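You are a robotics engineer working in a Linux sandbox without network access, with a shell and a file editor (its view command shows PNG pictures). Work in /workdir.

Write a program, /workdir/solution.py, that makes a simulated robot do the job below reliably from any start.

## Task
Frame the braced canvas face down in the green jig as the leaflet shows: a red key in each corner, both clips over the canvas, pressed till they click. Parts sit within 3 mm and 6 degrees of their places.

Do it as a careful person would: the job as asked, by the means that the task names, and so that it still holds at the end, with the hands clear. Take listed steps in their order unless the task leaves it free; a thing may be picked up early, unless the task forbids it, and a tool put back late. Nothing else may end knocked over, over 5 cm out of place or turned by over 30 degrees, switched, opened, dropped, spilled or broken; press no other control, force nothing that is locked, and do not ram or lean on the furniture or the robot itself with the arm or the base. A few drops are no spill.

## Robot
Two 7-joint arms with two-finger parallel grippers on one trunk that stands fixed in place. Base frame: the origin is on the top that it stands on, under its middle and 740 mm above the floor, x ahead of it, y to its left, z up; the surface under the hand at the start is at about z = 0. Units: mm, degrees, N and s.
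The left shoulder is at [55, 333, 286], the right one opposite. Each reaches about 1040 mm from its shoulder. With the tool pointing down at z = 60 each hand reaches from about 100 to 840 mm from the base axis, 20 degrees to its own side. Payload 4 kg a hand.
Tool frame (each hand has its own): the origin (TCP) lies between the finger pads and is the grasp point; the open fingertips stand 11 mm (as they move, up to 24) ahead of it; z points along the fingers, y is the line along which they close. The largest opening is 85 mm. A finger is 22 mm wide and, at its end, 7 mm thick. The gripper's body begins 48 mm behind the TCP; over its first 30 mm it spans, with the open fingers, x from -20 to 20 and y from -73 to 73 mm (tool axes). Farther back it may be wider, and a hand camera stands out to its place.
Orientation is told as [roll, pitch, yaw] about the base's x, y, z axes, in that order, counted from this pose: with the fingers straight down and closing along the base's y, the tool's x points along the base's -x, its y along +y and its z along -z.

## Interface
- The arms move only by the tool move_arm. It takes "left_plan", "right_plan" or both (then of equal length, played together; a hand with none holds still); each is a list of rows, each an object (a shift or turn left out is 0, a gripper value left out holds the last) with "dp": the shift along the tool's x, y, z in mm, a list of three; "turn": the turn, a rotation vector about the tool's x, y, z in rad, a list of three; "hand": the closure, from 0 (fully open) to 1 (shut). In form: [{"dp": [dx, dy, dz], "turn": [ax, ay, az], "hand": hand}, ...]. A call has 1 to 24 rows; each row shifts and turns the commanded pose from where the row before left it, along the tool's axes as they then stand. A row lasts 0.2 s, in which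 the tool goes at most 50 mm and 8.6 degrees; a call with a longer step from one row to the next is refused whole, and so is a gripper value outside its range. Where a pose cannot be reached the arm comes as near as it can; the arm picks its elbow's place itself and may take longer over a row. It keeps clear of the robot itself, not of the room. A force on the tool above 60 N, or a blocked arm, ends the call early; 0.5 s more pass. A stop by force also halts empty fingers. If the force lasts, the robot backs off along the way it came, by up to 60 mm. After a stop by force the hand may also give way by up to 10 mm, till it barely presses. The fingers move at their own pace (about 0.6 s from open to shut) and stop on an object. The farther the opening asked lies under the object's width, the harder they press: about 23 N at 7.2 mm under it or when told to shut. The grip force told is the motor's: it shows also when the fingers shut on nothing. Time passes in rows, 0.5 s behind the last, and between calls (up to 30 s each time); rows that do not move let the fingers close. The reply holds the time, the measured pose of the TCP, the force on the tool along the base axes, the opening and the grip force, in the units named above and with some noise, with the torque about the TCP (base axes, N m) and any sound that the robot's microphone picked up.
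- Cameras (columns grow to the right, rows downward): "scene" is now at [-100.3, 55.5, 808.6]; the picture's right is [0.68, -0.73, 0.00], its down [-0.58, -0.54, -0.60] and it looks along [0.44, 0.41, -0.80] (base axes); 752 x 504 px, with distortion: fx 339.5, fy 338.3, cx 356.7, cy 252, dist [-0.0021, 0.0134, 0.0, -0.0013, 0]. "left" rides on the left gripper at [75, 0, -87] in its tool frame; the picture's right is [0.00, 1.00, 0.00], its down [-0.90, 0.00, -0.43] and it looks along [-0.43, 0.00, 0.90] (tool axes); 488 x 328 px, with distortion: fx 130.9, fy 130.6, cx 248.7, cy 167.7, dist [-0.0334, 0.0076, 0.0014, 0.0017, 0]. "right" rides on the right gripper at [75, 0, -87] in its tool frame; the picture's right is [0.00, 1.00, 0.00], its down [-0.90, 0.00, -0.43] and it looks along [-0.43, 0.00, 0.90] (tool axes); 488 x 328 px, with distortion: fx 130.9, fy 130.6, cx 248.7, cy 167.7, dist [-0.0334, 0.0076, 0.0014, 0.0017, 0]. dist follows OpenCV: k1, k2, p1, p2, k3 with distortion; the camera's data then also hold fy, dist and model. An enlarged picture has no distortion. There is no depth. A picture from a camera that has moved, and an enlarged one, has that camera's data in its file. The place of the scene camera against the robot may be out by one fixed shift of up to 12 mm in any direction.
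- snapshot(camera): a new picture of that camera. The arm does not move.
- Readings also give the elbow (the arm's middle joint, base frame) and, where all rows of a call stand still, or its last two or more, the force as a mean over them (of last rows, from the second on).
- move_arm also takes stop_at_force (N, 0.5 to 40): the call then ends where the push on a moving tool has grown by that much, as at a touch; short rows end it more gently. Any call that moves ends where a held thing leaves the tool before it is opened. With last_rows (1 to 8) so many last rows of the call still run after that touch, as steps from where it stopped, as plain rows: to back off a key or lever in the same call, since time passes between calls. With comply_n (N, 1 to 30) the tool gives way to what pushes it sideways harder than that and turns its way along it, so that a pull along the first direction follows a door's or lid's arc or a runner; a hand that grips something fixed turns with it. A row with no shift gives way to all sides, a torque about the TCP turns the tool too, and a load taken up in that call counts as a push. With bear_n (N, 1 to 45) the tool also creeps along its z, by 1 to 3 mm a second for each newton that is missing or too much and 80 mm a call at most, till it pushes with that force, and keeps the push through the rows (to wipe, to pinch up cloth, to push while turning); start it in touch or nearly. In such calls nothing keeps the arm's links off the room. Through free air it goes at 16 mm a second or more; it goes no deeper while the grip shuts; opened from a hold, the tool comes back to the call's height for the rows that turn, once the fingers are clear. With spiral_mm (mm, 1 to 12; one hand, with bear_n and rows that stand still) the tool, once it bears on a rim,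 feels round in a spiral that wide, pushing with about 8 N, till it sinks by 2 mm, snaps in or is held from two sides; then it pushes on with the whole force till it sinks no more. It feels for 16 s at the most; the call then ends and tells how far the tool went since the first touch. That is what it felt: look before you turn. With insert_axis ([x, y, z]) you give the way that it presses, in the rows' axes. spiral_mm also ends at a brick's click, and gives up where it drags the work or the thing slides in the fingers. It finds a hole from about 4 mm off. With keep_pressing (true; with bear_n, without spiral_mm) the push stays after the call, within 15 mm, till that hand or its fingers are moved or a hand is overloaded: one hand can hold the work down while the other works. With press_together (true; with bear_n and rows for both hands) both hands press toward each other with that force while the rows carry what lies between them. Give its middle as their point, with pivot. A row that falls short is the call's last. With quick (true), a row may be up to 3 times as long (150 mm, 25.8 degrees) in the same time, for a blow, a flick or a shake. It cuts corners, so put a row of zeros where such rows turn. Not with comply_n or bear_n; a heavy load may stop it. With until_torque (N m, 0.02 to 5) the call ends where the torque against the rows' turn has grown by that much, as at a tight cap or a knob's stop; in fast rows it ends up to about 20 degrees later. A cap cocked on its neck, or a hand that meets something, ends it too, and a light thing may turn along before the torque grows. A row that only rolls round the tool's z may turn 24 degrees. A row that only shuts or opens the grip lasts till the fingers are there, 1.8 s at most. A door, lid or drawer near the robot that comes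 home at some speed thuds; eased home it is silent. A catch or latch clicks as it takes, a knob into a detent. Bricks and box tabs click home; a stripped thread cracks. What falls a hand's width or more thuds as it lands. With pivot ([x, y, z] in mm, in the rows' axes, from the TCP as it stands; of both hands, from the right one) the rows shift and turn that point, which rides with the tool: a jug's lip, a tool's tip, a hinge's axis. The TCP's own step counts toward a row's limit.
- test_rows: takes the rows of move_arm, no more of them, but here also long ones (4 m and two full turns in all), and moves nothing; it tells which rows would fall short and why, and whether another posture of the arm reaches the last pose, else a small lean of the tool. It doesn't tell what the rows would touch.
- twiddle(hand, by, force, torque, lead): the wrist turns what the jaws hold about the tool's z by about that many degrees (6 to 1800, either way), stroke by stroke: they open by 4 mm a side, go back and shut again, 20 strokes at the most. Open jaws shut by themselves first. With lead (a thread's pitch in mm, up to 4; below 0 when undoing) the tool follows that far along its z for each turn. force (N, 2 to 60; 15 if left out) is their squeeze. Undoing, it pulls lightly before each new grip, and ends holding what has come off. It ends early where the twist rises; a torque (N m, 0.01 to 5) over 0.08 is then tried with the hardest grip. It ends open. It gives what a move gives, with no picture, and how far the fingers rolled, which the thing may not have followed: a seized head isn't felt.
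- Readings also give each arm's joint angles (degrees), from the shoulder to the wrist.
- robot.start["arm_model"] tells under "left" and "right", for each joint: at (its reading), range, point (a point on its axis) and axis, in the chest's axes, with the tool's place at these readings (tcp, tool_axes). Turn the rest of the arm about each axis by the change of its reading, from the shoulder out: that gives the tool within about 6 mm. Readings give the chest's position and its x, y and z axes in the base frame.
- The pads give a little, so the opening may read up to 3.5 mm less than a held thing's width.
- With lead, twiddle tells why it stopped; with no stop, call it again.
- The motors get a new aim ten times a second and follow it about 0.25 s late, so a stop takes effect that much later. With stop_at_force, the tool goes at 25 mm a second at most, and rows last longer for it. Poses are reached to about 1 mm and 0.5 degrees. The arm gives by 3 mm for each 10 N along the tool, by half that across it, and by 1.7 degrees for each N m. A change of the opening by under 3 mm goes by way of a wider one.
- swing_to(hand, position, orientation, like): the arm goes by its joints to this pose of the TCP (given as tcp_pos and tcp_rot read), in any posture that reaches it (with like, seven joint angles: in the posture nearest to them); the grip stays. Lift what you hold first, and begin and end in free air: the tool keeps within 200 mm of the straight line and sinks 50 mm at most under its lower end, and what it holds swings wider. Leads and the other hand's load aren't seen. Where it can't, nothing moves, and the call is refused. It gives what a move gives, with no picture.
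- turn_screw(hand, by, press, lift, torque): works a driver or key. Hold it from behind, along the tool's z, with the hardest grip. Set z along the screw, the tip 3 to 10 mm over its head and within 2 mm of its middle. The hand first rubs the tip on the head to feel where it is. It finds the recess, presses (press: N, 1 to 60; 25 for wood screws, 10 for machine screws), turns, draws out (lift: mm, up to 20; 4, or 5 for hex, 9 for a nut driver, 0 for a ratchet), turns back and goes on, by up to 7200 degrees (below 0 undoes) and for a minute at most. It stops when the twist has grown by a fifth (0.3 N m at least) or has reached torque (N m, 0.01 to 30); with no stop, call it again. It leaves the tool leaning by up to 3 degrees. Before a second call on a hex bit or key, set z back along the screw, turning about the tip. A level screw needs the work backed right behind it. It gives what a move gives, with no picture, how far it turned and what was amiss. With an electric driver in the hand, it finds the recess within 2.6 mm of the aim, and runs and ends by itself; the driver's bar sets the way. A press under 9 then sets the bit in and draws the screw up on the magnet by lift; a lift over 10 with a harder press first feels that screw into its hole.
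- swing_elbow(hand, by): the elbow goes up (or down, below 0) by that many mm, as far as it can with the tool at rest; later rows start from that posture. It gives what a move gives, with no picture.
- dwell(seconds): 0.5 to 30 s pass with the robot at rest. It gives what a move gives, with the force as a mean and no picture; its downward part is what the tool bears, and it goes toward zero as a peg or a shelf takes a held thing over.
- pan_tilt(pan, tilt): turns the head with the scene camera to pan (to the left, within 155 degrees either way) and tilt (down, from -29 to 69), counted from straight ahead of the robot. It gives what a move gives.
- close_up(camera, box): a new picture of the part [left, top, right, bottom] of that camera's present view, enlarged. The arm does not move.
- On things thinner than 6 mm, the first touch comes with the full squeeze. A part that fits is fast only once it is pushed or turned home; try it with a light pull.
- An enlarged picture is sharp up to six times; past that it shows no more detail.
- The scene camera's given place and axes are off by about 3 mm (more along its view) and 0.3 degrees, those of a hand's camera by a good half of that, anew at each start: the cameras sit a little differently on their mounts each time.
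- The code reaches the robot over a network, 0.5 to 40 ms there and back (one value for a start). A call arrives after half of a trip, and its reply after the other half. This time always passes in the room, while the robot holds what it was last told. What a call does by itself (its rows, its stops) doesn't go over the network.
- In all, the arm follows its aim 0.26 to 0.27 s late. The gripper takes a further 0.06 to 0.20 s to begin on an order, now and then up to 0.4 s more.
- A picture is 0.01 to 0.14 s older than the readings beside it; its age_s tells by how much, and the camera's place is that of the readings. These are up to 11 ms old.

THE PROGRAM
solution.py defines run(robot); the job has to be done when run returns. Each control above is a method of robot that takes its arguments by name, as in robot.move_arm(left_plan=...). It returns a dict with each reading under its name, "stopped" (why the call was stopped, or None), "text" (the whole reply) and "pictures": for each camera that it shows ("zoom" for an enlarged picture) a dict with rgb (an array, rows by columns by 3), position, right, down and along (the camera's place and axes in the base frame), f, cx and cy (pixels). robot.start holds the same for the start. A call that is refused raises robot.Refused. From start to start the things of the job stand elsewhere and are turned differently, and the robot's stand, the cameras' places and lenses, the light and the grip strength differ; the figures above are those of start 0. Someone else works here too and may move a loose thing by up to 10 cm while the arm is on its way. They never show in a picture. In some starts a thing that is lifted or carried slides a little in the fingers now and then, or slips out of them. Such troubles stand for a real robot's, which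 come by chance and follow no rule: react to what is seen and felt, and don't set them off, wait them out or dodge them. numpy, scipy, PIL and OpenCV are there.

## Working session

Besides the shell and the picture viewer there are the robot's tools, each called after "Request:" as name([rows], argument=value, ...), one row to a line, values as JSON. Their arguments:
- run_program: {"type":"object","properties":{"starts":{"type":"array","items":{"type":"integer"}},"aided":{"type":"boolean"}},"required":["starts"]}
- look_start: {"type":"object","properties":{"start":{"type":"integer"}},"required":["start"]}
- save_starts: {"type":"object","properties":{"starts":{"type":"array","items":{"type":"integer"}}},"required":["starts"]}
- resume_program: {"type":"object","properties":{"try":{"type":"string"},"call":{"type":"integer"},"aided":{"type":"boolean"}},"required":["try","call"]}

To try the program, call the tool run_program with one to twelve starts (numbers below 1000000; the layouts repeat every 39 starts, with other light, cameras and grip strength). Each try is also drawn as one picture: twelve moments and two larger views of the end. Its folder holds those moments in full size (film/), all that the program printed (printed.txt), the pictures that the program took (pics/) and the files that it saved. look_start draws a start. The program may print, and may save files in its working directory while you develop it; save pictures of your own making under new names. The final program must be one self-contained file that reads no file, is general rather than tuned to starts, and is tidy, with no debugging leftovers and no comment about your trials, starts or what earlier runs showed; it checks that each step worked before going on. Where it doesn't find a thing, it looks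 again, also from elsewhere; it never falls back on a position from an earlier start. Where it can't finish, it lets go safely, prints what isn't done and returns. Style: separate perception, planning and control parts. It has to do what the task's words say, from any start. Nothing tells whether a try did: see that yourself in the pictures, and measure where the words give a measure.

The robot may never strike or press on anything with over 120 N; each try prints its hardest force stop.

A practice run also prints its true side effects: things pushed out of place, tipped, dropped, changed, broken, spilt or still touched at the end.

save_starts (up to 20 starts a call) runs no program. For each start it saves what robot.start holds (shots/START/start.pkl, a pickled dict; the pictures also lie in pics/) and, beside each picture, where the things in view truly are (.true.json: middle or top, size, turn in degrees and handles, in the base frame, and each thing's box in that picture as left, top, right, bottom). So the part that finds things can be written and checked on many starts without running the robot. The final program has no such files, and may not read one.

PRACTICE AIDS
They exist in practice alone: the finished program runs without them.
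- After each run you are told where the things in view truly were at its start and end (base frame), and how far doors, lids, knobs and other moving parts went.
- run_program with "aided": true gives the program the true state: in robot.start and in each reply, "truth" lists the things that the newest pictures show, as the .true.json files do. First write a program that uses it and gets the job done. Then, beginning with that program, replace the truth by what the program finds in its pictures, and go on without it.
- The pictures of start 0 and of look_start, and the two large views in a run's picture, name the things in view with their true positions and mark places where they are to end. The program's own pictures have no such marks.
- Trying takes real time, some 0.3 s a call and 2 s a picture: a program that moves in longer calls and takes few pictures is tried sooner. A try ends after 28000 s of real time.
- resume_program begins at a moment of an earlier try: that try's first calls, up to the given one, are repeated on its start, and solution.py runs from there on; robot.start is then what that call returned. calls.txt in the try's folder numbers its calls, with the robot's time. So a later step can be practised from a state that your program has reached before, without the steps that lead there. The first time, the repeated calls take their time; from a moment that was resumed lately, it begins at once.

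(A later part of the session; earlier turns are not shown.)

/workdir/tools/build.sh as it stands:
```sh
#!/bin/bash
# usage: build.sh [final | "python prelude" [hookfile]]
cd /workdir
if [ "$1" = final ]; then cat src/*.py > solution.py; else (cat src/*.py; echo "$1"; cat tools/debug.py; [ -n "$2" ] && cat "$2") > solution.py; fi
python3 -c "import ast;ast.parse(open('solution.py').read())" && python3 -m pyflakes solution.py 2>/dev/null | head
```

```bash
cd /workdir && tail -c +29001 src/60_planning.py; cat src/70_control.py src/75_eyes.py
```

```text
       costs = costs[free] + travel(posture, postures[free])[0]
                best, eye = postures[free][costs.argmin()], place_of(tool @ CAMERA_MOUNT)
                bodies = self.world.fixtures() + [space.bodies, space.chain.body(best, with_hand=False)]
                hidden = np.any([body.hides(points + 5 * UP, eye) for body in bodies], 0).mean()
                found += [(costs.min() + abs(lean) / 30 + 8 * hidden, best, yaw * DEG)] if hidden < 0.8 else []
        return sorted(found, key=lambda lookout: lookout[0])


# ======================================================================================
# Control, part 1: the arms
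# ======================================================================================

ROWS_PER_CALL = 24
ROW_TURN = 7 * DEG


class Blocked(Trouble):
    """The arm met something that it should not have."""


class NoWay(Trouble):
    """There is no way to a posture, or the robot would not go it."""


class Rig:
    """The robot, with its latest readings."""

    def __init__(self, robot):
        self.robot = robot
        self.reading = robot.start
        self.arms = [Arm(self, side) for side in ("left", "right")]

    def call(self, control, **arguments):
        try:
            reply = getattr(self.robot, control)(**arguments)
        except self.robot.Refused as refusal:
            raise NoWay(f"{control} was refused: {refusal}") from None
        if "left_tcp_pos" in reply:
            self.reading = reply
        return reply

    def arm(self, side):
        return next(arm for arm in self.arms if arm.side == side)

    def other(self, arm):
        return self.arms[arm is self.arms[0]]


class Arm:
    """Moves one arm, and keeps track of the pose that it was last told to hold."""

    def __init__(self, rig, side):
        self.rig, self.side = rig, side
        self.chain = Chain(rig.reading["arm_model"][side], rig.reading["chest position"])
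        self.aim = self.pose
        self.load = None
        self.heard_click = False

    def read(self, name):
        return self.rig.reading[f"{self.side}_{name}"]

    @property
    def pose(self):
        return tool_pose(self.read("tcp_pos"), self.read("tcp_rot"))

    @property
    def posture(self):
        return np.array(self.read("joint angles")) * DEG

    @property
    def opening(self):
        return float(np.clip(self.read("grip_width"), 0, FULL_OPENING))

    def body(self, with_hand=True):
        return self.chain.body(self.posture, self.opening, with_hand)

    def holds(self):
        return self.opening > 5

    def tool_for(self, pose):
        """The tool pose that gives the held part this pose."""
        return pose @ inverse(self.load.in_tool)

    def swing(self, posture, pose=None):
        """Goes by the joints, which also ends more exactly than rows do."""
        pose = self.chain.tools(posture)[0] if pose is None else pose
        reply = self.rig.call("swing_to", hand=self.side, position=place_of(pose).tolist(),
                              orientation=roll_pitch_yaw(pose), like=(posture / DEG).tolist())
        self.aim = self.pose if reply["stopped"] else pose
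        if reply["stopped"]:
            raise Blocked(reply["stopped"])

    def raise_elbow(self):
        """Brings the elbow up as far as it goes; the hand stays where it is."""
        with suppress(NoWay):
            self.rig.call("swing_elbow", hand=self.side, by=200)

    def trim(self, pose):
        """Goes the last few millimetres to a pose as exactly as the arm can."""
        for _ in range(2):
            self.swing(self.chain.settle(self.posture[None], pose)[0][0], pose)
            distance, angle = gap_between(self.pose, pose)
            if distance < 0.6 and angle < 0.3 * DEG:
                break

    def play(self, rows, **options):
        reply = self.rig.call("move_arm", **{f"{self.side}_plan": rows}, **options)
        self.heard_click |= bool(re.search(r"heard:.*(snap|click)", reply["text"]))
        return reply["stopped"]

    def line(self, pose, step=20.0, touch=None, rest=1, **options):
        """Goes straight to the pose, or till it pushes with `touch` newtons; tells whether it touched."""
        start, change = self.aim, inverse(self.aim) @ pose
        shift, turn = place_of(change), turn_of(change)
        count = int(np.ceil(max(norm(shift) / step, norm(turn) / ROW_TURN, 1)))
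        rows = [{"dp": (shift @ rigid(turn=turn * i / count)[:3, :3] / count).tolist(), "turn": (turn / count).tolist()}
                for i in range(count)] + [{}] * rest
        options.update({"stop_at_force": touch} if touch else {})
        for first in range(0, len(rows), ROWS_PER_CALL):
            stopped = self.play(rows[first:first + ROWS_PER_CALL], **options)
            if stopped and "as much as was asked" in stopped:
                share = apply(inverse(start), place_of(self.pose)) @ shift / max(shift @ shift, 1e-6)
                self.aim = start @ rigid(share * shift, np.clip(share, 0, 1) * turn)
                return True
            if stopped:
                self.aim = self.pose
                raise Blocked(stopped)
        self.aim = pose
        return False

    def spiral(self, force, width):
        """Bears straight down and feels round in a spiral till the tool sinks."""
        stopped = self.play([{}], bear_n=force, spiral_mm=width, insert_axis=(-UP @ self.aim[:3, :3]).tolist())
        self.aim = self.pose
        if stopped and not self.holds():
            raise Blocked(stopped)

    def sweep(self, shift, width):
        """Shifts briskly, and opens the fingers to a width just after setting off."""
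        rows = [{"dp": (shift @ self.aim[:3, :3] / 4).tolist()} for _ in range(4)] + [{}]
        rows[1]["hand"] = float(1 - width / FULL_OPENING)
        stopped = self.play(rows)
        self.aim = self.pose if stopped else shifted(self.aim, shift)
        if stopped:
            raise Blocked(stopped)

    def rise(self, by, step=15.0):
        self.line(shifted(self.aim, by * UP), step)

    def open_to(self, width):
        if abs(self.opening - width) > 1.5:
            self.play([{"hand": float(np.clip(1 - width / FULL_OPENING, 0, 1))}])

    def grip(self):
        self.play([{"hand": 1.0}, {}])
        return self.opening


# ======================================================================================
# Control, part 2: the cameras
# ======================================================================================

SCAN_DETAIL = 1.0       # pixels per mm when searching


class Camera:
    """Takes enlarged pictures, which have no distortion."""

    fewest = 1      # how many points of the table a picture has to be of use for

    def __init__(self, rig, world, name):
        self.rig, self.world, self.name = rig, world, name
        self.lens = rig.robot.start["pictures"][name]
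        self.size = np.array(np.shape(self.lens["rgb"])[1::-1])
        self.correction = np.eye(4)

    def outlook(self):
        """What the camera would show now, without taking a picture."""
        return View(self.lens, self.pose(), self.robot_in_view() + self.world.leaflet_solids())

    def zoom(self, centre=(0, 0), times=1.0):
        half = (self.size - 0.02) / (2 * np.clip(times, 1, 6))
        centre = np.clip(centre, half + 0.005, self.size - half - 0.005)
        reply = self.rig.call("close_up", camera=self.name, box=np.r_[centre - half, centre + half].tolist())
        picture = reply["pictures"]["zoom"]
        self.note(camera_pose(picture))
        return View(picture, self.pose(), self.outlook().occluders)

    def look(self, spots):
        """Pictures, as large as can be, of those of the round spots (point, radius) that are in sight."""
        outlook, views = self.outlook(), []
        for point, radius in spots:
            ring = at_height(circle(radius, corners=12), 0)
            core = point + np.vstack([0.6 * ring, 0.2 * ring])
            if outlook.sees(core, 3).mean() > 0.15 and not any(view.contains(view.project(core)).all() for view in views):
                pixels = outlook.project(point + ring)
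                views.append(self.zoom((pixels.min(0) + pixels.max(0)) / 2, (self.size / np.ptp(pixels, axis=0)).min()))
        return views

    def has_in_sight(self, shape, pose):
        """Whether a good share of one of a thing's details would show in a picture."""
        ring, outlook = at_height(circle(8, corners=12), 0), self.outlook()
        return any(outlook.sees(apply(pose, point) + ring, 3).mean() > 0.45 for point, _ in shape.details)

    def look_at(self, shape, pose, margin=0.0, middle=False):
        spots = shape.details + [((0, 0, 20), 45)] * (middle and not shape.small)
        return self.look([(apply(pose, point), radius + margin) for point, radius in spots])

    def scan(self, points):
        """Pictures that cover those of the points which the camera sees well, and which points these are."""
        outlook, views = self.outlook(), []
        pixels, times = outlook.project(points), SCAN_DETAIL / outlook.pixels_per_mm(points)
        seen = outlook.sees(points, 4) & (times < 6) & (unit(outlook.eye - points)[:, 2] > 0.5)
        pending = np.flatnonzero(seen)
        while len(pending):
            reach = 0.46 * self.size / np.maximum(times[pending], 1)[:, None]
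            first = pixels[pending[np.argmax(norm(pixels[pending] - pixels[pending].mean(0)))]]
            centres = np.all(np.abs(pixels[pending] - first) <= reach, 1)
            inside = np.all(np.abs(pixels[pending[centres], None] - pixels[pending]) <= reach[centres, None], 2)
            best = inside.sum(1).argmax()
            if inside[best].sum() >= self.fewest:
                views.append(self.zoom(pixels[pending[centres][best]], times[pending[centres][best]]))
            else:
                seen[pending[inside[best]]] = False
            pending = pending[~inside[best]]
        return views, seen


class HeadCamera(Camera):
    PAN_AXIS = np.array([-160.0, 0.0])
    fewest = 6

    def __init__(self, rig, world):
        super().__init__(rig, world, "scene")
        self.told = camera_pose(self.lens)

    def pose(self):
        return self.correction @ self.told

    def note(self, told):
        self.told = told

    def robot_in_view(self):
        return [Balls.joined([arm.body() for arm in self.rig.arms] + [STAND])]

    def turn(self, pan, tilt):
        """Turns the head, and gives its whole view from there."""
        self.rig.call("pan_tilt", pan=float(np.clip(pan, -150, 150)), tilt=float(np.clip(tilt, 20, 68.5)))
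        return self.zoom()

    def face(self, point):
        x, y = point[:2] - self.PAN_AXIS
        return self.turn(np.arctan2(y, x) / DEG, np.arctan2(self.told[2, 3] - point[2], np.hypot(x, y) - 70) / DEG)


class HandCamera(Camera):
    def __init__(self, rig, world, arm):
        super().__init__(rig, world, arm.side)
        self.arm = arm
        self.offsets = []               # of the place that pictures tell from the one the readings give
        self.told = None
        self.calibrated = False

    def pose(self):
        if self.told and self.told[0] is self.rig.reading:
            return shifted(self.told[1], -np.median(self.offsets, 0)) @ self.correction
        return self.arm.pose @ CAMERA_MOUNT @ self.correction

    def note(self, told):
        if not self.told or self.told[0] is not self.rig.reading:
            self.offsets.append(place_of(told) - place_of(self.arm.pose @ CAMERA_MOUNT))
        self.told = self.rig.reading, told

    def robot_in_view(self):
        solids = [solid.grown(1.0).moved(self.arm.pose) for solid in gripper_solids(round(self.arm.opening))]
        return solids + [Balls.joined([self.arm.body(False), self.rig.other(self.arm).body(), MAST])]
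```

```bash
cd /workdir && cat src/77_mover.py
```

```text
# ======================================================================================
# Control, part 3: getting about, and keeping track of the table
# ======================================================================================

class Mover:
    """Takes one arm at a time where it is wanted, with the other one out of the way."""

    def __init__(self, rig, world):
        self.rig, self.world = rig, world
        self.planner = Planner(world, {arm.side: arm.chain for arm in rig.arms})
        self.resting = set()
        self.trails = {arm: [] for arm in rig.arms}     # the postures that each arm came through, the latest first

    def starts(self):
        return {arm.side: (arm.posture, 1.0 if arm in self.resting else 0.0) for arm in self.rig.arms}

    def travel(self, arm, posture):
        self.resting.discard(arm)
        for tries_left in (2, 1, 0):
            space = Space(self.world, arm.chain, self.rig.other(arm).body(), arm.opening, arm.load)
            route = space.route(arm.posture, posture, self.trails[arm], self.planner.random, detour=tries_left < 2)
            if route is None:
                raise NoWay(f"the {arm.side} arm finds no free way")
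            try:
                for waypoint in route:
                    self.trails[arm].insert(0, arm.posture)
                    arm.swing(waypoint)
                return
            except NoWay:
                if not tries_left:
                    arm.chain.refused = np.vstack([arm.chain.refused, posture])
                    raise

    def rest(self, arm):
        if arm not in self.resting:
            self.travel(arm, self.planner.rest(arm.side))
            self.resting.add(arm)

    def go(self, arm, posture):
        self.rest(self.rig.other(arm))
        self.travel(arm, posture)

    def go_to_see(self, points, distance, afresh=False):
        """Brings the handier arm's camera before some points, afresh from another side; gives that arm, if any."""
        def is_new(side, posture):
            arm = self.rig.arm(side)
            return gap_between(arm.pose, arm.chain.tools(posture)[0])[1] > 50 * DEG

        options = []
        for side, (posture, first_cost) in self.starts().items():
            options += [(first_cost + cost, side, lookout)
                        for cost, lookout, _ in self.planner.lookouts(side, points, distance, posture)
                        if not afresh or is_new(side, lookout)][:2]
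        for _, side, posture in sorted(options, key=lambda option: option[0]):
            try:
                self.go(self.rig.arm(side), posture)
                return self.rig.arm(side)
            except NoWay:
                continue
        return None


class Search:
    """One search of the table, till no part of some kinds is missing."""

    def __init__(self, world, kinds, points, fallen):
        self.world, self.kinds, self.points, self.fallen = world, set(kinds), points, fallen
        self.unseen = points
        self.views = {}         # of each camera; those of two cameras do not agree well enough to be used together
        self.doubts = []        # (kind, fit) that a look from elsewhere has to settle
        self.settled = []

    def sweep(self, camera):
        """Looks at what the camera can see of the rest; tells whether the search is over."""
        world = self.world
        fresh, seen = camera.scan(self.unseen)
        points, self.unseen = self.unseen[seen], self.unseen[~seen]
        views = self.views[camera] = self.views.get(camera, []) + fresh
        for kind in filter(world.missing, SHAPES if fresh else ()):
            tried, looks = [], 0
            for shape, pose in candidates(world, kind, views, points, self.fallen and kind in self.kinds):
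                if not world.missing(kind) or looks == 6:
                    break
                if world.has_room(shape, pose) and not is_among(kind, pose, self.settled):
                    fit = suggested(shape, pose, views, world.things(near=place_of(pose), within=shape.radius + 40))
                    if fit and not is_among(shape, fit.pose, tried):
                        tried.append((shape, fit))
                        looks += self.identify(camera, kind, fit)
        return not any(map(world.missing, self.kinds))

    def identify(self, camera, kind, first):
        """Adds a candidate to the world if a closer look bears it out; tells whether that look was in vain."""
        world, shape, close = self.world, first.shape, []
        pose = world.settled(shape, first.pose) if first.pose[2, 3] else first.pose
        others = world.things(near=place_of(pose), within=shape.radius + 40)
        shapes = LIES[kind] if self.fallen else [shape]
        doubted = is_among(kind, pose, self.doubts)

        def new_part(views):
            fit = recognise(shapes, pose, views, others)
            real = (fit and is_telling(world, fit) and not is_mirage(world, fit, views)
                    and world.has_room(fit.shape, fit.pose) and not world.has_twin(kind, fit.pose))
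            return Part(kind, fit.shape, fit.pose) if real else None

        part = None if shape.small else new_part(self.views[camera])
        if part is None and not (camera.name == "scene" and doubted):
            close = camera.look_at(shape, pose, 10)
            part = new_part(close)
        if part:
            pushed = world.crowded_out(part.shape, part.pose)
            world.parts = [other for other in world.parts if other not in pushed] + [part]
            self.kinds.update(other.kind for other in pushed)
            return False
        if close and shape.small and (camera.name != "scene" or not suggested(shape, pose, close, others)):
            self.settled.append((kind, first))
        elif not doubted and (close or not shape.small):
            self.doubts.append((kind, first))
        return bool(close)

    def spots(self):
        """Crowds of points for a hand's camera to look at: likely finds, then doubts and what is unseen in turn."""
        visited = []
        for turn in itertools.count():
            doubts = [(kind, fit) for kind, fit in self.doubts if self.world.missing(kind)
                      and self.world.has_room(fit.shape, fit.pose) and not is_among(kind, fit.pose, visited)]
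            kind, fit = max(doubts, key=lambda doubt: doubt[1].score, default=(None, None))
            if fit and (fit.score > LIKELY_FIT or turn % 2 or not len(self.unseen)):
                visited.append((kind, fit))
                details = apply(fit.pose, [point for point, _ in fit.shape.details])
                self.unseen = np.vstack([self.unseen, self.points[cdist(self.points, details).min(1) < 60]])
                yield details
            elif not len(self.unseen):
                return
            else:
                crowd = self.unseen[self.world.thickest(self.unseen, 130)]
                yield crowd
                left = cdist(self.unseen, crowd).min(1) == 0
                if left.sum() > 0.8 * len(crowd):
                    self.unseen = self.unseen[~left]


def is_among(name, pose, known):
    """Whether one of the known (name, fit) lies at about this pose."""
    def is_like(fit):
        offset = place_of(pose) - place_of(fit.pose)
        return (norm(offset[:2]) < 12 and abs(offset[2]) < 4
                and (fit.shape.small or fit.shape.gap_between(pose, fit.pose)[1] < 15 * DEG))
    return any(is_like(fit) for other, fit in known if other == name)


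class Watcher:
    """Finds and measures things, and keeps the world up to date."""

    def __init__(self, rig, world, mover):
        self.rig, self.world, self.mover = rig, world, mover
        self.head = HeadCamera(rig, world)
        self.cameras = {arm: HandCamera(rig, world, arm) for arm in rig.arms}
        self.once_lost = set()      # the kinds of which a part may lie anyhow

    def wide_views(self):
        """Whole views of the head camera: as it stands, then with the elbows out of the way and from side to side."""
        yield self.head.zoom()
        for arm in self.rig.arms:
            arm.raise_elbow()
        yield self.head.zoom() if self.world.jig is None else self.head.face(apply(self.world.jig, (0, 200, 0)))
        for pan in (0, 35, -35):
            yield self.head.turn(pan, 55)

    def survey_room(self):
        """Finds the jig, the leaflet and the borders of the table before any hand moves."""
        world = self.world
        for view in self.wide_views():
            guess = guess_jig(view)
            jig = find_jig(guess, self.head.look([(place_of(guess), JIG.radius)]))
            if jig is not None:
                self.head.correction = shifted(self.head.correction, -jig[2, 3] * UP)
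                world.jig, view.pose = levelled(jig, 0), self.head.pose()
                world.leaflet = find_leaflet(world.jig, view)
            if world.leaflet is not None:
                break
        else:
            raise Trouble(f"the {'jig' if world.jig is None else 'leaflet'} is not in sight")
        view.occluders += world.leaflet_solids()
        for name, heading, nearest, farthest, along in BORDERS:
            distance = find_border(world.jig, [view], heading, nearest, farthest, along)
            if distance is None:
                other = self.head.face(apply(world.jig @ flat(0, 0, 0, heading), (nearest, 0, 0)))
                distance = find_border(world.jig, [view, other], heading, nearest, farthest, along) or nearest
            setattr(world, name, distance if name == "back" else -distance)

    def calibrate(self, arm):
        """Finds how a hand's camera sits on its mount by looking at the jig from three sides."""
        world, camera = self.world, self.cameras[arm]
        points = [apply(world.jig, np.multiply(point, (0.6, 0.6, 1))) for point, _ in JIG.details]
        point = min(points, key=lambda point: abs(norm(point[:2] - arm.chain.shoulder[:2]) - 470))
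        others = [solid for part in world.parts for solid in part.solids()]
        views, yaws, pose = [], [], world.jig
        for _ in range(3):
            lookouts = [(posture, yaw) for _, posture, yaw in self.mover.planner.lookouts(arm.side, point, 205, arm.posture)
                        if all(abs(wrap(yaw - used)) > 80 * DEG for used in yaws)]
            if not lookouts:
                break
            self.mover.go(arm, lookouts[0][0])
            yaws.append(lookouts[0][1])
            if not views:
                pose = locate(JIG, pose, [camera.zoom(camera.size / 2, 1.6)], 28, 3 * DEG, others).pose
            views += camera.look_at(JIG, pose)
        correction, fit = fit_mount(JIG, pose, views, others)
        if len(yaws) < 2 or fit.score < GOOD_FIT:
            raise Trouble(f"the {arm.side} hand's camera does not make out the jig")
        camera.correction = camera.correction @ correction
        if not any(camera.calibrated for camera in self.cameras.values()):
            change = fit.pose @ inverse(world.jig)
            world.move_all(change)
            self.head.correction = change @ self.head.correction
        camera.calibrated = True

    def search(self, kinds, points, fallen=True, by_head=True):
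        """Looks over these points of the table, from the head and then from the hands; tells whether that did."""
        world = self.world
        bare = np.all([body.distance(points + 5 * UP) > 5 for body in world.fixtures()], 0)
        search = Search(world, kinds, points[bare], fallen)
        if any(map(search.sweep, self.cameras_at_hand())):
            return True
        if by_head and len(search.unseen):
            self.head.face(search.unseen[world.thickest(search.unseen, 500)].mean(0))
            if search.sweep(self.head):
                return True
            for arm in self.rig.arms:
                self.mover.rest(arm)
            outside = search.unseen
            for _ in range(3):
                if search.sweep(self.head):
                    return True
                outlook = self.head.outlook()
                outside = outside[~outlook.contains(outlook.project(outside), 4)]
                if len(outside) < 6:
                    break
                self.head.face(outside[world.thickest(outside, 500)].mean(0))
        self.calibrate_one()
        for spot in itertools.islice(search.spots(), 8 if by_head else 20):
            arm = self.mover.go_to_see(spot, 320)
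            if arm and search.sweep(self.cameras[arm]):
                return True
        return False

    def calibrate_one(self):
        """The first hand's camera to be calibrated also tells where the jig is exactly."""
        def awkwardness(arm):
            return abs(norm(self.world.jig[:2, 3] - arm.chain.shoulder[:2]) - 430)
        if not any(camera.calibrated for camera in self.cameras.values()):
            self.calibrate(min(self.rig.arms, key=awkwardness))

    def cameras_at_hand(self):
        return [camera for arm, camera in self.cameras.items() if camera.calibrated and arm.pose[2, 3] < 300]

    def cameras_on(self, points):
        """Cameras that look at some points from one place after another."""
        yield from self.cameras_at_hand()
        for distance in (190, 260):
            arm = self.mover.go_to_see(points, distance, afresh=True)
            yield from [self.cameras[arm]] if arm else []
        for arm in self.rig.arms:
            self.mover.rest(arm)
        self.head.face(points.mean(0))
        yield self.head

    def find(self, kind, near=None):
        """Searches about the spot where a part was lost, then the whole table, its places, and all from near by."""
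        points = self.world.table_points()
        if near is not None:
            self.once_lost.add(kind)
            found = self.search([kind], points[norm(points[:, :2] - near[:2]) < 260])
        else:
            found = kind not in self.once_lost and self.search([kind], points, fallen=False)
        found = (found or self.search([kind], points) or self.find_in_place(kind)
                 or self.search([kind], points, by_head=False))
        for part, place in itertools.product(self.world.loose(kind), self.world.open_places(kind)):
            if self.world.in_place(part, place):
                part.place = place
        return found

    def find_in_place(self, kind):
        """Looks whether missing parts have fallen right into their places."""
        for place in self.world.open_places(kind):
            part = Part(kind, SHAPES[kind], self.world.seat(kind, place), place)
            if self.world.missing(kind) and self.inspect(part):
                self.world.parts.append(replace(part, place=None))
        return not self.world.missing(kind)

    def measure(self, camera, part):
        """Measures a part from where a camera is; tells whether it shows the part."""
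        reach = 16.0 if part.rough else 6.0
        others = self.world.things(part, place_of(part.pose), part.shape.radius + 40)
        shapes = sorted(LIES[part.kind], key=lambda shape: shape is not part.shape)
        views = camera.look_at(part.shape, part.pose, reach - 6, middle=True)
        fit = recognise(shapes if part.place is None else shapes[:1], part.pose, views, others, reach)
        if fit is None or part.place is None and is_mirage(self.world, fit, views, part):
            return False
        part.shape, part.pose, part.rough = fit.shape, fit.pose, False
        return True

    def shows(self, camera, part):
        """Whether a camera shows a part where it should be."""
        if part.kind == "key" and part.place is not None:
            return shows_key(part.pose, camera.look_at(part.shape, part.pose))
        return self.measure(camera, part)

    def inspect(self, part):
        """Whether a part is to be seen where it should be, if need be from elsewhere."""
        details = apply(part.pose, [point for point, _ in part.shape.details])
        return any(self.shows(camera, part) for camera in self.cameras_on(details))

    def measure_load(self, arm):
        """Measures the part in the fingers, if it is in sight; tells whether nothing speaks against its pose."""
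        load, shape = arm.load, arm.load.part.shape
        views = self.cameras[arm].look_at(shape, arm.pose @ load.in_tool, middle=True)
        if not Fit.judged(shape, arm.pose @ load.in_tool, views).detail_scores:
            return True
        fit = fit_in_hand(load, arm.pose, views)
        plain = min([fit.score] + fit.detail_scores) > FAIR_FIT
        if plain:
            load.in_tool = inverse(arm.pose) @ fit.pose
        return plain

    def measure_frame(self, arm, corners=QUADRANTS):
        """Measures the mouldings in the jig at some corners; gives the pictures."""
        world, camera = self.world, self.cameras[arm]
        spots = [(apply(world.jig, (sx * (FRAME_HALF[0] - 20), sy * (FRAME_HALF[1] - 20), FRAME_TOP)), 40) for sx, sy in corners]
        views = camera.look(spots)
        held = arm.load.part.shape.solids_at(arm.pose @ arm.load.in_tool) if arm.load else []
        for part in world.fitted(*MOULDINGS):
            fit = refine(part.shape, part.pose, views, world.things(part) + held, slack=(1.0, 1.0, 0.002))
            if fit.score > GOOD_FIT and fit.detail_scores:
                part.pose = fit.pose
        return views
```

```bash
cd /workdir && cat src/80_job.py
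```

```text
# ======================================================================================
# Control, part 4: taking parts and putting them down
# ======================================================================================

class Hands:
    """What an arm does with a part once it hovers over the part or over where the part is to go."""

    def __init__(self, world):
        self.world = world

    def approach(self, arm, part, tool, beyond=0.0):
        """Comes down to a tool pose at a part; tells whether the fingers met something."""
        arm.line(shifted(tool, 35 * UP), rest=0)
        touched = arm.line(shifted(tool, -beyond * UP), step=5, touch=6, rest=2)
        part.rough = True
        return touched

    def pick(self, arm, part, grasp, goal):
        if self.approach(arm, part, part.pose @ grasp.tool):
            raise Trouble(f"the fingers came down on something at a {part.kind}")
        width = arm.grip()
        if not -4 < width - grasp.width < 2:
            arm.open_to(grasp.opening)
            raise Trouble(f"the fingers closed to {width:.0f} mm at a {part.kind}")
        self.world.parts.remove(part)
        arm.load = Load(part, grasp, held_pose(part, grasp, arm.pose), goal)
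        arm.rise(lift_from(part.pose))

    def drag(self, arm, part, touch, shift):
        """Draws a part over the table under the closed fingertips."""
        if not self.approach(arm, part, part.pose @ touch.tool, beyond=12):
            raise Trouble(f"the fingers found no {part.kind} to draw along")
        arm.line(shifted(arm.aim, shift), step=5, bear_n=4)
        part.pose, arm.aim = shifted(part.pose, shift), arm.pose
        arm.rise(lift_from(part.pose) - 5)

    def poise(self, arm, pose):
        """Brings the held part exactly to a pose in free air; tells whether the way there was free."""
        if arm.line(arm.tool_for(shifted(pose, 3 * UP)), step=5, touch=8):
            return False
        arm.trim(arm.tool_for(pose))
        return True

    def lower(self, arm, pose, touch, beyond=14.0):
        """Lowers the held part toward a pose and beyond, till it bears; gives how far above the pose it stays."""
        arm.line(arm.tool_for(shifted(pose, -beyond * UP)), step=1.6, touch=touch, rest=2)
        return (arm.pose @ arm.load.in_tool)[2, 3] - pose[2, 3]

    def let_go(self, arm, pose, place=None):
        part = arm.load.part
        if is_on_edge(part, pose):
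            arm.trim(arm.pose)
            arm.sweep(sweep_from(pose), arm.opening + 6)
        else:
            arm.open_to(arm.opening + RELEASE_PLAY)
        part.pose, part.place, part.rough = pose, place, place is None
        self.world.parts.append(part)
        arm.load = None

    def set_down(self, arm, pose):
        if not arm.line(arm.tool_for(shifted(pose, 12 * UP)), step=5, touch=5):
            self.lower(arm, pose, 6, pose[2, 3] + 14)
        self.let_go(arm, pose)
        arm.rise(lift_from(pose))

    def insert(self, arm, seat):
        """Sets the held part into its place; tells whether it went in."""
        ways = {"long moulding": self.insert_long, "short moulding": self.insert_short, "key": self.insert_key,
                "canvas": self.insert_canvas, "clip": self.insert_clip}
        return ways[arm.load.part.kind](arm, seat)

    def insert_long(self, arm, seat):
        seat = seat @ flat(0, -0.3)
        return self.poise(arm, shifted(seat, (BLOCK_HEIGHT + 2) * UP)) and self.lower(arm, seat, 14) < 3

    def insert_short(self, arm, seat):
        """Comes in from outside just over the jig's blocks, so that the mitres find each other."""
        seat = seat @ flat(0, -0.3)
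        over = shifted(seat, (BLOCK_HEIGHT + 2.5) * UP)
        outside = over @ flat(0, -5)
        if not self.poise(arm, shifted(outside, 9 * UP)) or self.lower(arm, outside, 6, 0) > 3:
            return False
        arm.trim(arm.tool_for(over))
        return self.lower(arm, seat, 14) < 3

    def insert_key(self, arm, seat):
        """Takes a key into its pockets till the fingertips meet the frame."""
        tips = apply(arm.tool_for(seat), gripper_skin(round(arm.opening)))[:, 2].min()
        end = shifted(seat, (FRAME_TOP - tips) * UP)
        return self.poise(arm, shifted(seat, (POCKET_DEPTH + 1.5) * UP)) and self.lower(arm, end, 10, 5) < 1.8

    def insert_canvas(self, arm, seat):
        """If the canvas catches on the frame, the hand feels around for the opening."""
        depth = MOULDING_HEIGHT - LIP_HEIGHT
        if not self.poise(arm, shifted(seat, (depth + 1.5) * UP)):
            return False
        return self.lower(arm, seat, 7) < 3 or self.feel_in(arm, seat, 8) < 3

    def insert_clip(self, arm, seat):
        arm.heard_click = False
        if not self.poise(arm, shifted(seat, (PIN_HEIGHT + 1.5) * UP)):
            return False
        return self.lower(arm, seat, 12) < 2 or arm.heard_click

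    def feel_in(self, arm, seat, force):
        """Bears down on the held part and feels round till it sinks; gives how far above its place it stays."""
        arm.spiral(force, 4)
        return (arm.pose @ arm.load.in_tool)[2, 3] - seat[2, 3]

    def press(self, arm, point, force):
        """Presses down on a point with the closed fingertips; gives how far above it they stay."""
        tool = shifted(pads_over(rigid(turn=turn_of(arm.aim)), 0, 0, 0.5), point)
        arm.line(shifted(arm.aim, max(tool[2, 3] + 16 - arm.aim[2, 3], 0) * UP))
        arm.grip()
        arm.line(shifted(tool, 13 * UP), rest=0)
        arm.line(shifted(tool, -(force / 3 + 2) * UP), step=2.5, touch=force, rest=2)
        return arm.pose[2, 3] - tool[2, 3]

    def press_home(self, arm, part):
        """Presses a key down flush, or a clip till it clicks; gives by how much it still stands proud."""
        top, proud = apply(part.pose, GRIPS[part.shape].top * UP), 0.0
        for force in {"key": (8, 25, 38), "clip": (25, 38)}.get(part.kind, ()):
            if part.kind == "clip" and arm.heard_click:
                return 0.0
            proud = self.press(arm, top, force)
            if proud < PROUD:
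                break
        return proud


# ======================================================================================
# The job
# ======================================================================================

PROUD = 2.0         # how far over its place a key or clip may stay
VIEWING_GAP = 30.0  # the opening that lets a hand's camera see between the fingers
MOST_PARTS = 20     # counting those that have to be fitted again
MOST_STEPS = 50     # for one part
MOST_SETBACKS = 14


class Job:
    def __init__(self, robot):
        self.rig = Rig(robot)
        self.world = World([STAND] + [arm.chain.column() for arm in self.rig.arms])
        self.mover = Mover(self.rig, self.world)
        self.planner = self.mover.planner
        self.watcher = Watcher(self.rig, self.world, self.mover)
        self.hands = Hands(self.world)
        self.lost = None            # the kind of a part that is to be sought, and the spot where it was last
        self.in_doubt = False       # whether the mouldings may have been pushed about

    def work(self):
        self.watcher.survey_room()
        self.persist(self.take_stock)
        for _ in range(MOST_PARTS):
            self.persist(self.advance)
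            if not self.world.next_kind():
                self.persist(self.review)
            if not self.world.next_kind():
                return

    def persist(self, step):
        """Repeats a step till it tells that it is done, making good what goes wrong on the way."""
        setbacks = 0
        for _ in range(MOST_STEPS):
            try:
                self.recover()
                if step():
                    return
            except Trouble as trouble:
                setbacks += 1
                if setbacks > MOST_SETBACKS or isinstance(trouble, Hopeless):
                    raise
                print(f"Setback: {trouble}")
        raise Trouble("the work makes no headway")

    def recover(self):
        """Takes note of a part that has slipped out, and lifts the hands clear of the things."""
        for arm in self.rig.arms:
            if arm.load and not arm.holds():
                self.lost, arm.load = (arm.load.part.kind, place_of(arm.pose)), None
            if arm.pose[2, 3] < HOVER:
                arm.aim = arm.pose
                arm.rise(HOVER + 25 - arm.pose[2, 3])

    def take_stock(self):
        self.watcher.search(PLACES, self.world.table_points(), fallen=False)
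        self.watcher.calibrate_one()
        return True

    def advance(self):
        """Does the next thing toward fitting one more part; tells whether that is done."""
        kind = self.world.next_kind()
        holder = next((arm for arm in self.rig.arms if arm.load), None)
        if holder:
            return self.deliver(holder)
        if self.lost:
            lost, self.lost = self.lost, None
            self.watcher.find(*lost)
        elif self.in_doubt and not self.world.fitted("key"):
            self.review()
        elif kind and self.world.loose(kind):
            self.fetch(kind)
        elif kind and not self.watcher.find(kind) and not self.world.loose(kind):
            raise Hopeless(f"a {kind} is nowhere to be seen")
        return kind is None

    def forget(self, part):
        self.world.parts.remove(part)
        self.lost = part.kind, place_of(part.pose)

    def choose(self, kind):
        """The next transfer. Parts that have gone astray come first, as they may be in the way."""
        parts, starts = self.world.loose(kind), self.mover.starts()
        for group in [[part] for part in parts if part.astray] + [[part for part in parts if not part.astray]]:
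            transfer = group and self.planner.transfer(group, starts)
            if transfer:
                return transfer
        unsure = next((part for part in parts if part.rough), None)
        if unsure is None:
            raise Hopeless(f"no {kind} can be brought to its place")
        if not self.watcher.inspect(unsure):
            self.forget(unsure)
        raise Trouble(f"a {kind} cannot be taken where it seemed to lie")

    def fetch(self, kind):
        """Takes up a part, unless a look from above it calls for a new plan."""
        transfer = self.choose(kind)
        arm, part, grasp = self.rig.arm(transfer.side), transfer.part, transfer.grasp
        camera, shape, planned = self.watcher.cameras[arm], part.shape, part.pose
        if not camera.calibrated:
            self.watcher.calibrate(arm)
            return
        part.wear += 0.3
        arm.open_to(min(arm.opening, grasp.opening))
        self.mover.go(arm, transfer.posture)
        arm.open_to(VIEWING_GAP if grasp.opening < VIEWING_GAP and self.planner.is_clear(arm.pose, VIEWING_GAP)
                    else grasp.opening)
        for other in self.world.parts:
            if other is not part and other.rough:
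                if finger_room(planned @ grasp.tool, grasp.opening, other.solids()) < 15:
                    self.watcher.measure(camera, other)
        hidden = not camera.has_in_sight(shape, planned)
        if hidden and part.rough and self.watcher.inspect(part):
            return
        if part.rough if hidden else not self.watcher.measure(camera, part):
            self.forget(part)
            raise Trouble(f"a {kind} is not where it was seen")
        distance, angle = gap_between(planned, part.pose)
        if part.shape is shape and distance < 20 and angle < 12 * DEG:
            if self.planner.fingers_fit(part, part.pose, grasp.tool, grasp.opening):
                self.take(arm, transfer, planned)

    def take(self, arm, transfer, planned):
        part, grasp, goal = transfer.part, transfer.grasp, transfer.goal
        arm.open_to(grasp.opening)
        if grasp.width:
            self.hands.pick(arm, part, grasp, goal)
        else:
            self.hands.drag(arm, part, grasp, (place_of(goal.pose) - place_of(planned)) * (1, 1, 0))

    def deliver(self, arm):
        """Brings the held part to its place or to a free spot; tells whether it is in its place."""
        load, part = arm.load, arm.load.part
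        choice = self.planner.delivery(arm.side, load, arm.posture)
        if choice is None:
            raise Hopeless(f"there is nowhere to put the {part.kind}")
        load.goal, posture = choice
        try:
            self.mover.go(arm, posture)
        except NoWay:
            load.goal = None
            raise
        known = self.watcher.measure_load(arm)
        if load.goal.place is None:
            self.hands.set_down(arm, load.goal.pose)
            if part.pose[2, 3] > 0:     # it was turned up, and has fallen the rest of the way
                self.forget(part)
            return False
        if not known and part.wear < 1:     # after some tries, touch has to tell
            load.tries = 0
            raise Trouble(f"the {part.kind} does not sit in the fingers as it should")
        self.fit_in(arm, part, load.goal)
        return True

    def seat_for(self, arm, kind, goal):
        """The place of the held part, after a fresh look at the mouldings that it goes onto."""
        if kind in ("key", "clip"):
            x, y, _ = place_of(PLACES[kind][goal.place])
            self.watcher.measure_frame(arm, [(sx, sy) for sx, sy in QUADRANTS if sx * x >= -1 and sy * y > 0])
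        seat = self.world.seat(kind, goal.place)
        return seat @ flat(0, 0, 0, np.pi * round(yaw_of(inverse(seat) @ goal.pose) / np.pi))

    def fit_in(self, arm, part, goal):
        hover, seat = arm.aim, self.seat_for(arm, part.kind, goal)
        arm.load.tries -= 1
        if not self.hands.insert(arm, seat):
            self.in_doubt = True
            arm.rise(hover[2, 3] - arm.aim[2, 3])
            raise Trouble(f"a {part.kind} did not go into its place")
        self.in_doubt = False
        self.hands.let_go(arm, seat, goal.place)
        proud = self.hands.press_home(arm, part)
        arm.rise(hover[2, 3] - arm.aim[2, 3])
        if proud >= PROUD:
            part.pose, part.place, part.rough = shifted(seat, proud * UP), None, True
            raise Trouble(f"a {part.kind} stands {proud:.0f} mm proud of its place")
        self.check(part)
        if part.kind == "key" and not self.world.open_places("key"):
            self.mover.go_to_see(place_of(self.world.jig), 230)
            for camera in self.watcher.cameras_at_hand():
                self.watcher.measure_frame(camera.arm)

    def check(self, part):
        """Looks at a part that was fitted. If it is not in its place, it counts as lost or loose again."""
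        if not self.watcher.inspect(part):
            self.forget(part)
            raise Trouble(f"a {part.kind} is not in its place")
        if not self.world.in_place(part, part.place):
            part.place = None
            raise Trouble(f"a {part.kind} sits too far off its place")

    def review(self):
        """Looks over all that was fitted, but for mouldings that keys hold together."""
        self.mover.go_to_see(place_of(self.world.jig), 280)
        kinds = ("key", "canvas", "clip") if self.world.fitted("key") else PLACES
        for part in self.world.fitted(*kinds):
            self.check(part)
        self.in_doubt = False
        return True

    def wind_up(self):
        """Puts down what is still held, takes the hands clear, and tells what is not done."""
        for arm in self.rig.arms if self.world.back else ():
            try:
                self.recover()
                if arm.load:
                    arm.load.tries, arm.load.goal = 0, None
                    self.deliver(arm)
                self.mover.rest(arm)
            except Trouble as trouble:
                print(f"The {arm.side} arm stays where it is: {trouble}")
        left = [f"{len(self.world.open_places(kind))} x {kind}" for kind in PLACES if self.world.open_places(kind)]
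        print(f"Not fitted: {', '.join(left)}" if left else "The frame is finished.")


def run(robot):
    job = Job(robot)
    try:
        job.work()
    except Trouble as trouble:
        print(f"Giving up: {trouble}")
    job.wind_up()
```

```bash
cd /workdir && tools/build.sh "LIMIT=1400" && tail -60 solution.py | head -80
```

```text
def _call(rig,control,**k):
    try: r=_call0(rig,control,**k)
    except NoWay as e:
        _p('REFUSED',str(e)); _p('  from',[a.posture/DEG for a in rig.arms],{n:np.array(v) for n,v in k.items() if 'plan' not in n}); raise
    _N[0]+=1
    if r.get('stopped') and 'as much as was asked' not in r['stopped']: _p('STOPPED',control,r['stopped'][:110],[place_of(a.pose) for a in rig.arms if a.pose[2,3]<500])
    if 'spiral_mm' in k: _p('  spiral',r['text'][:300].replace('\n',' | '))
    m=re.search(r'heard:.*',r.get('text',''))
    if m: _p('   ',m.group(0))
    return r
Rig.call=_call
def _zoom(v,s,cam,*a,**k):
    occ=[('B',o.centres,np.array(o.radii)) if isinstance(o,Balls) else ('S',o.corners,o.planes) for o in v.occluders]
    arm=getattr(cam,'arm',None); v.idx=len(LOG)
    LOG.append(dict(png=cv2.imencode('.png',v.rgb)[1],f=v.focal,c=v.centre,pose=v.pose,occ=occ,cam=cam.name,n=_N[0],tool=arm.pose if arm else None,
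        parts=[(_NAME[p.shape],p.pose,p.place) for p in cam.world.parts],jig=cam.world.jig,leaflet=cam.world.leaflet,b=(cam.world.left,cam.world.back,cam.world.front),load=(_NAME[arm.load.part.shape],arm.load.in_tool) if arm and arm.load else None))
_wrap(Camera,'zoom',_zoom)
def _ix(views): return [v.idx for v in views] if len(views)<5 else '%d..%d'%(views[0].idx,views[-1].idx)
_wrap(Watcher,'survey_room',lambda r,s,w:_p('room',_xy(w.world.jig),'leaf',_xy(w.world.leaflet),w.world.left,w.world.back,w.world.front,'dz %.1f'%w.head.correction[2,3]))
_wrap(None,'fit_mount',lambda r,s,sh,P,views,o:_p('mount',_d(r[0]),'score %.2f'%r[1].score,'jig',_xy(r[1].pose),_ix(views)))
_fits=[]
_wrap(None,'locate',lambda r,s,*a,**k:_fits.append(r))
def _sc(f): return '%.2f:'%f.score+' '.join('%.2f'%d for d in f.detail_scores)
def _rec(r,s,shapes,pose,views,*a,**k):
    if views:
        f=max(_fits,key=lambda f:merit(f)+0.03*(f.shape is shapes[0]))
        _p('  rec',_NAME[f.shape],'OK' if r else 'NO',_xy(f.pose),'d',_xy(inverse(pose)@f.pose),_sc(f),'alt '+' '.join('%.2f'%g.score for g in _fits if g is not f) if len(_fits)>1 else '',_ix(views))
_wrap(None,'recognise',_rec,lambda *a,**k:_fits.clear())
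_wrap(None,'shows_key',lambda r,s,P,views:_p('  key seen',r,_ix(views)))
_wrap(None,'fit_in_hand',lambda r,s,load,tool,views:_p('  inhand',_NAME[load.part.shape],_sc(r),_d(rigid(apply(inverse(tool),place_of(r.pose))-place_of(load.in_tool),turn_of(inverse(tool)@r.pose@inverse(load.in_tool)))),_ix(views)))
_wrap(Planner,'transfer',lambda r,s,pl,parts,st:_p('PLAN',_NAME[parts[0].shape],r and '%s %s -> %s %s lean %.0f gc %.1f open %.0f cost %.1f'%(r.side,_xy(r.part.pose),r.goal.place,_xy(r.goal.pose),np.degrees(np.arcsin(r.grasp.tool[2,0])),r.grasp.cost,r.grasp.opening,r.cost),'%.1fs'%(_time.process_time()-s)),lambda *a:_time.process_time())
_wrap(Arm,'grip',lambda r,s,arm:arm.opening>3 and _p('  grip %.1f F %.0f'%(r,arm.read('grasp_force')),'err',place_of(arm.pose)-place_of(arm.aim)))
def _low(r,s,job,arm,pose,*a,**k): _p('  lower left %.1f'%r,'part-seat',_d(inverse(pose)@arm.pose@arm.load.in_tool),'F',np.array(arm.read('contact_force')))
_wrap(Hands,'lower',_low); _wrap(Hands,'feel_in',_low)
_wrap(Hands,'poise',lambda r,s,*a:r or _p('  poise touched'))
_wrap(Hands,'drag',lambda r,s,h,arm,part,t,g:_p('  dragged to',_xy(part.pose)))
_wrap(Hands,'press',lambda r,s,job,arm,*a:_p('  press %.1f'%r,'F',np.array(arm.read('contact_force'))))
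def _frame(r,s,w,*a,**k): _p('  frame',' '.join(_xy(inverse(w.world.nominal(p.kind,p.place))@p.pose) for p in w.world.fitted('long moulding','short moulding')),_ix(r))
_wrap(Watcher,'measure_frame',_frame)
_wrap(Job,'check',lambda r,s,job,part:_p('FITTED',part.kind,part.place,_xy(inverse(job.world.nominal(part.kind,part.place))@part.pose),len(LOG)-1))
_wrap(Watcher,'search',lambda r,s,w,*a,**k:_p('FOUND',r,len(w.world.parts),'cpu %.0f'%(_time.process_time()-s)),lambda *a,**k:_time.process_time())
_wrap(Mover,'go_to_see',lambda r,s,m,pt,d,**k:_p('see',np.atleast_2d(pt).mean(0),len(pt),r and r.side,len(LOG)))
_wrap(Space,'route',lambda r,s,*a,**k:(r is None or len(r)>2 or _time.process_time()-s>2) and _p('  route',r and len(r),'%.1fs'%(_time.process_time()-s)),lambda *a,**k:_time.process_time())
class _Stop(Exception): pass
_STOP=globals().get('STOP_AFTER'); _LIMIT=globals().get('LIMIT',1500)
_Job=Job
class Job(_Job):
    def __init__(self,robot): _JOB[0]=self; super().__init__(robot)
    def advance(self):
        if _STOP and _STOP in ('survey',self.world.next_kind()) or self.rig.reading['time']>_LIMIT: raise _Stop()
        return super().advance()
if 'HOOK' in globals(): exec(HOOK)
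_run=run
def run(robot):
    try: _run(robot)
    except _Stop: pass
    except Exception: _p('Trace',traceback.format_exc())
    job=_JOB[0]
    _p('END real %.0f cpu %.0f pics %d'%(_time.time()-_T0,_time.process_time(),len(LOG)),'fitted',len(job.world.fitted(*PLACES)))
    pickle.dump(dict(log=LOG,final=[(_NAME[p.shape],p.pose,p.place) for p in job.world.parts],jig=job.world.jig),open('log.pkl','wb'))
```

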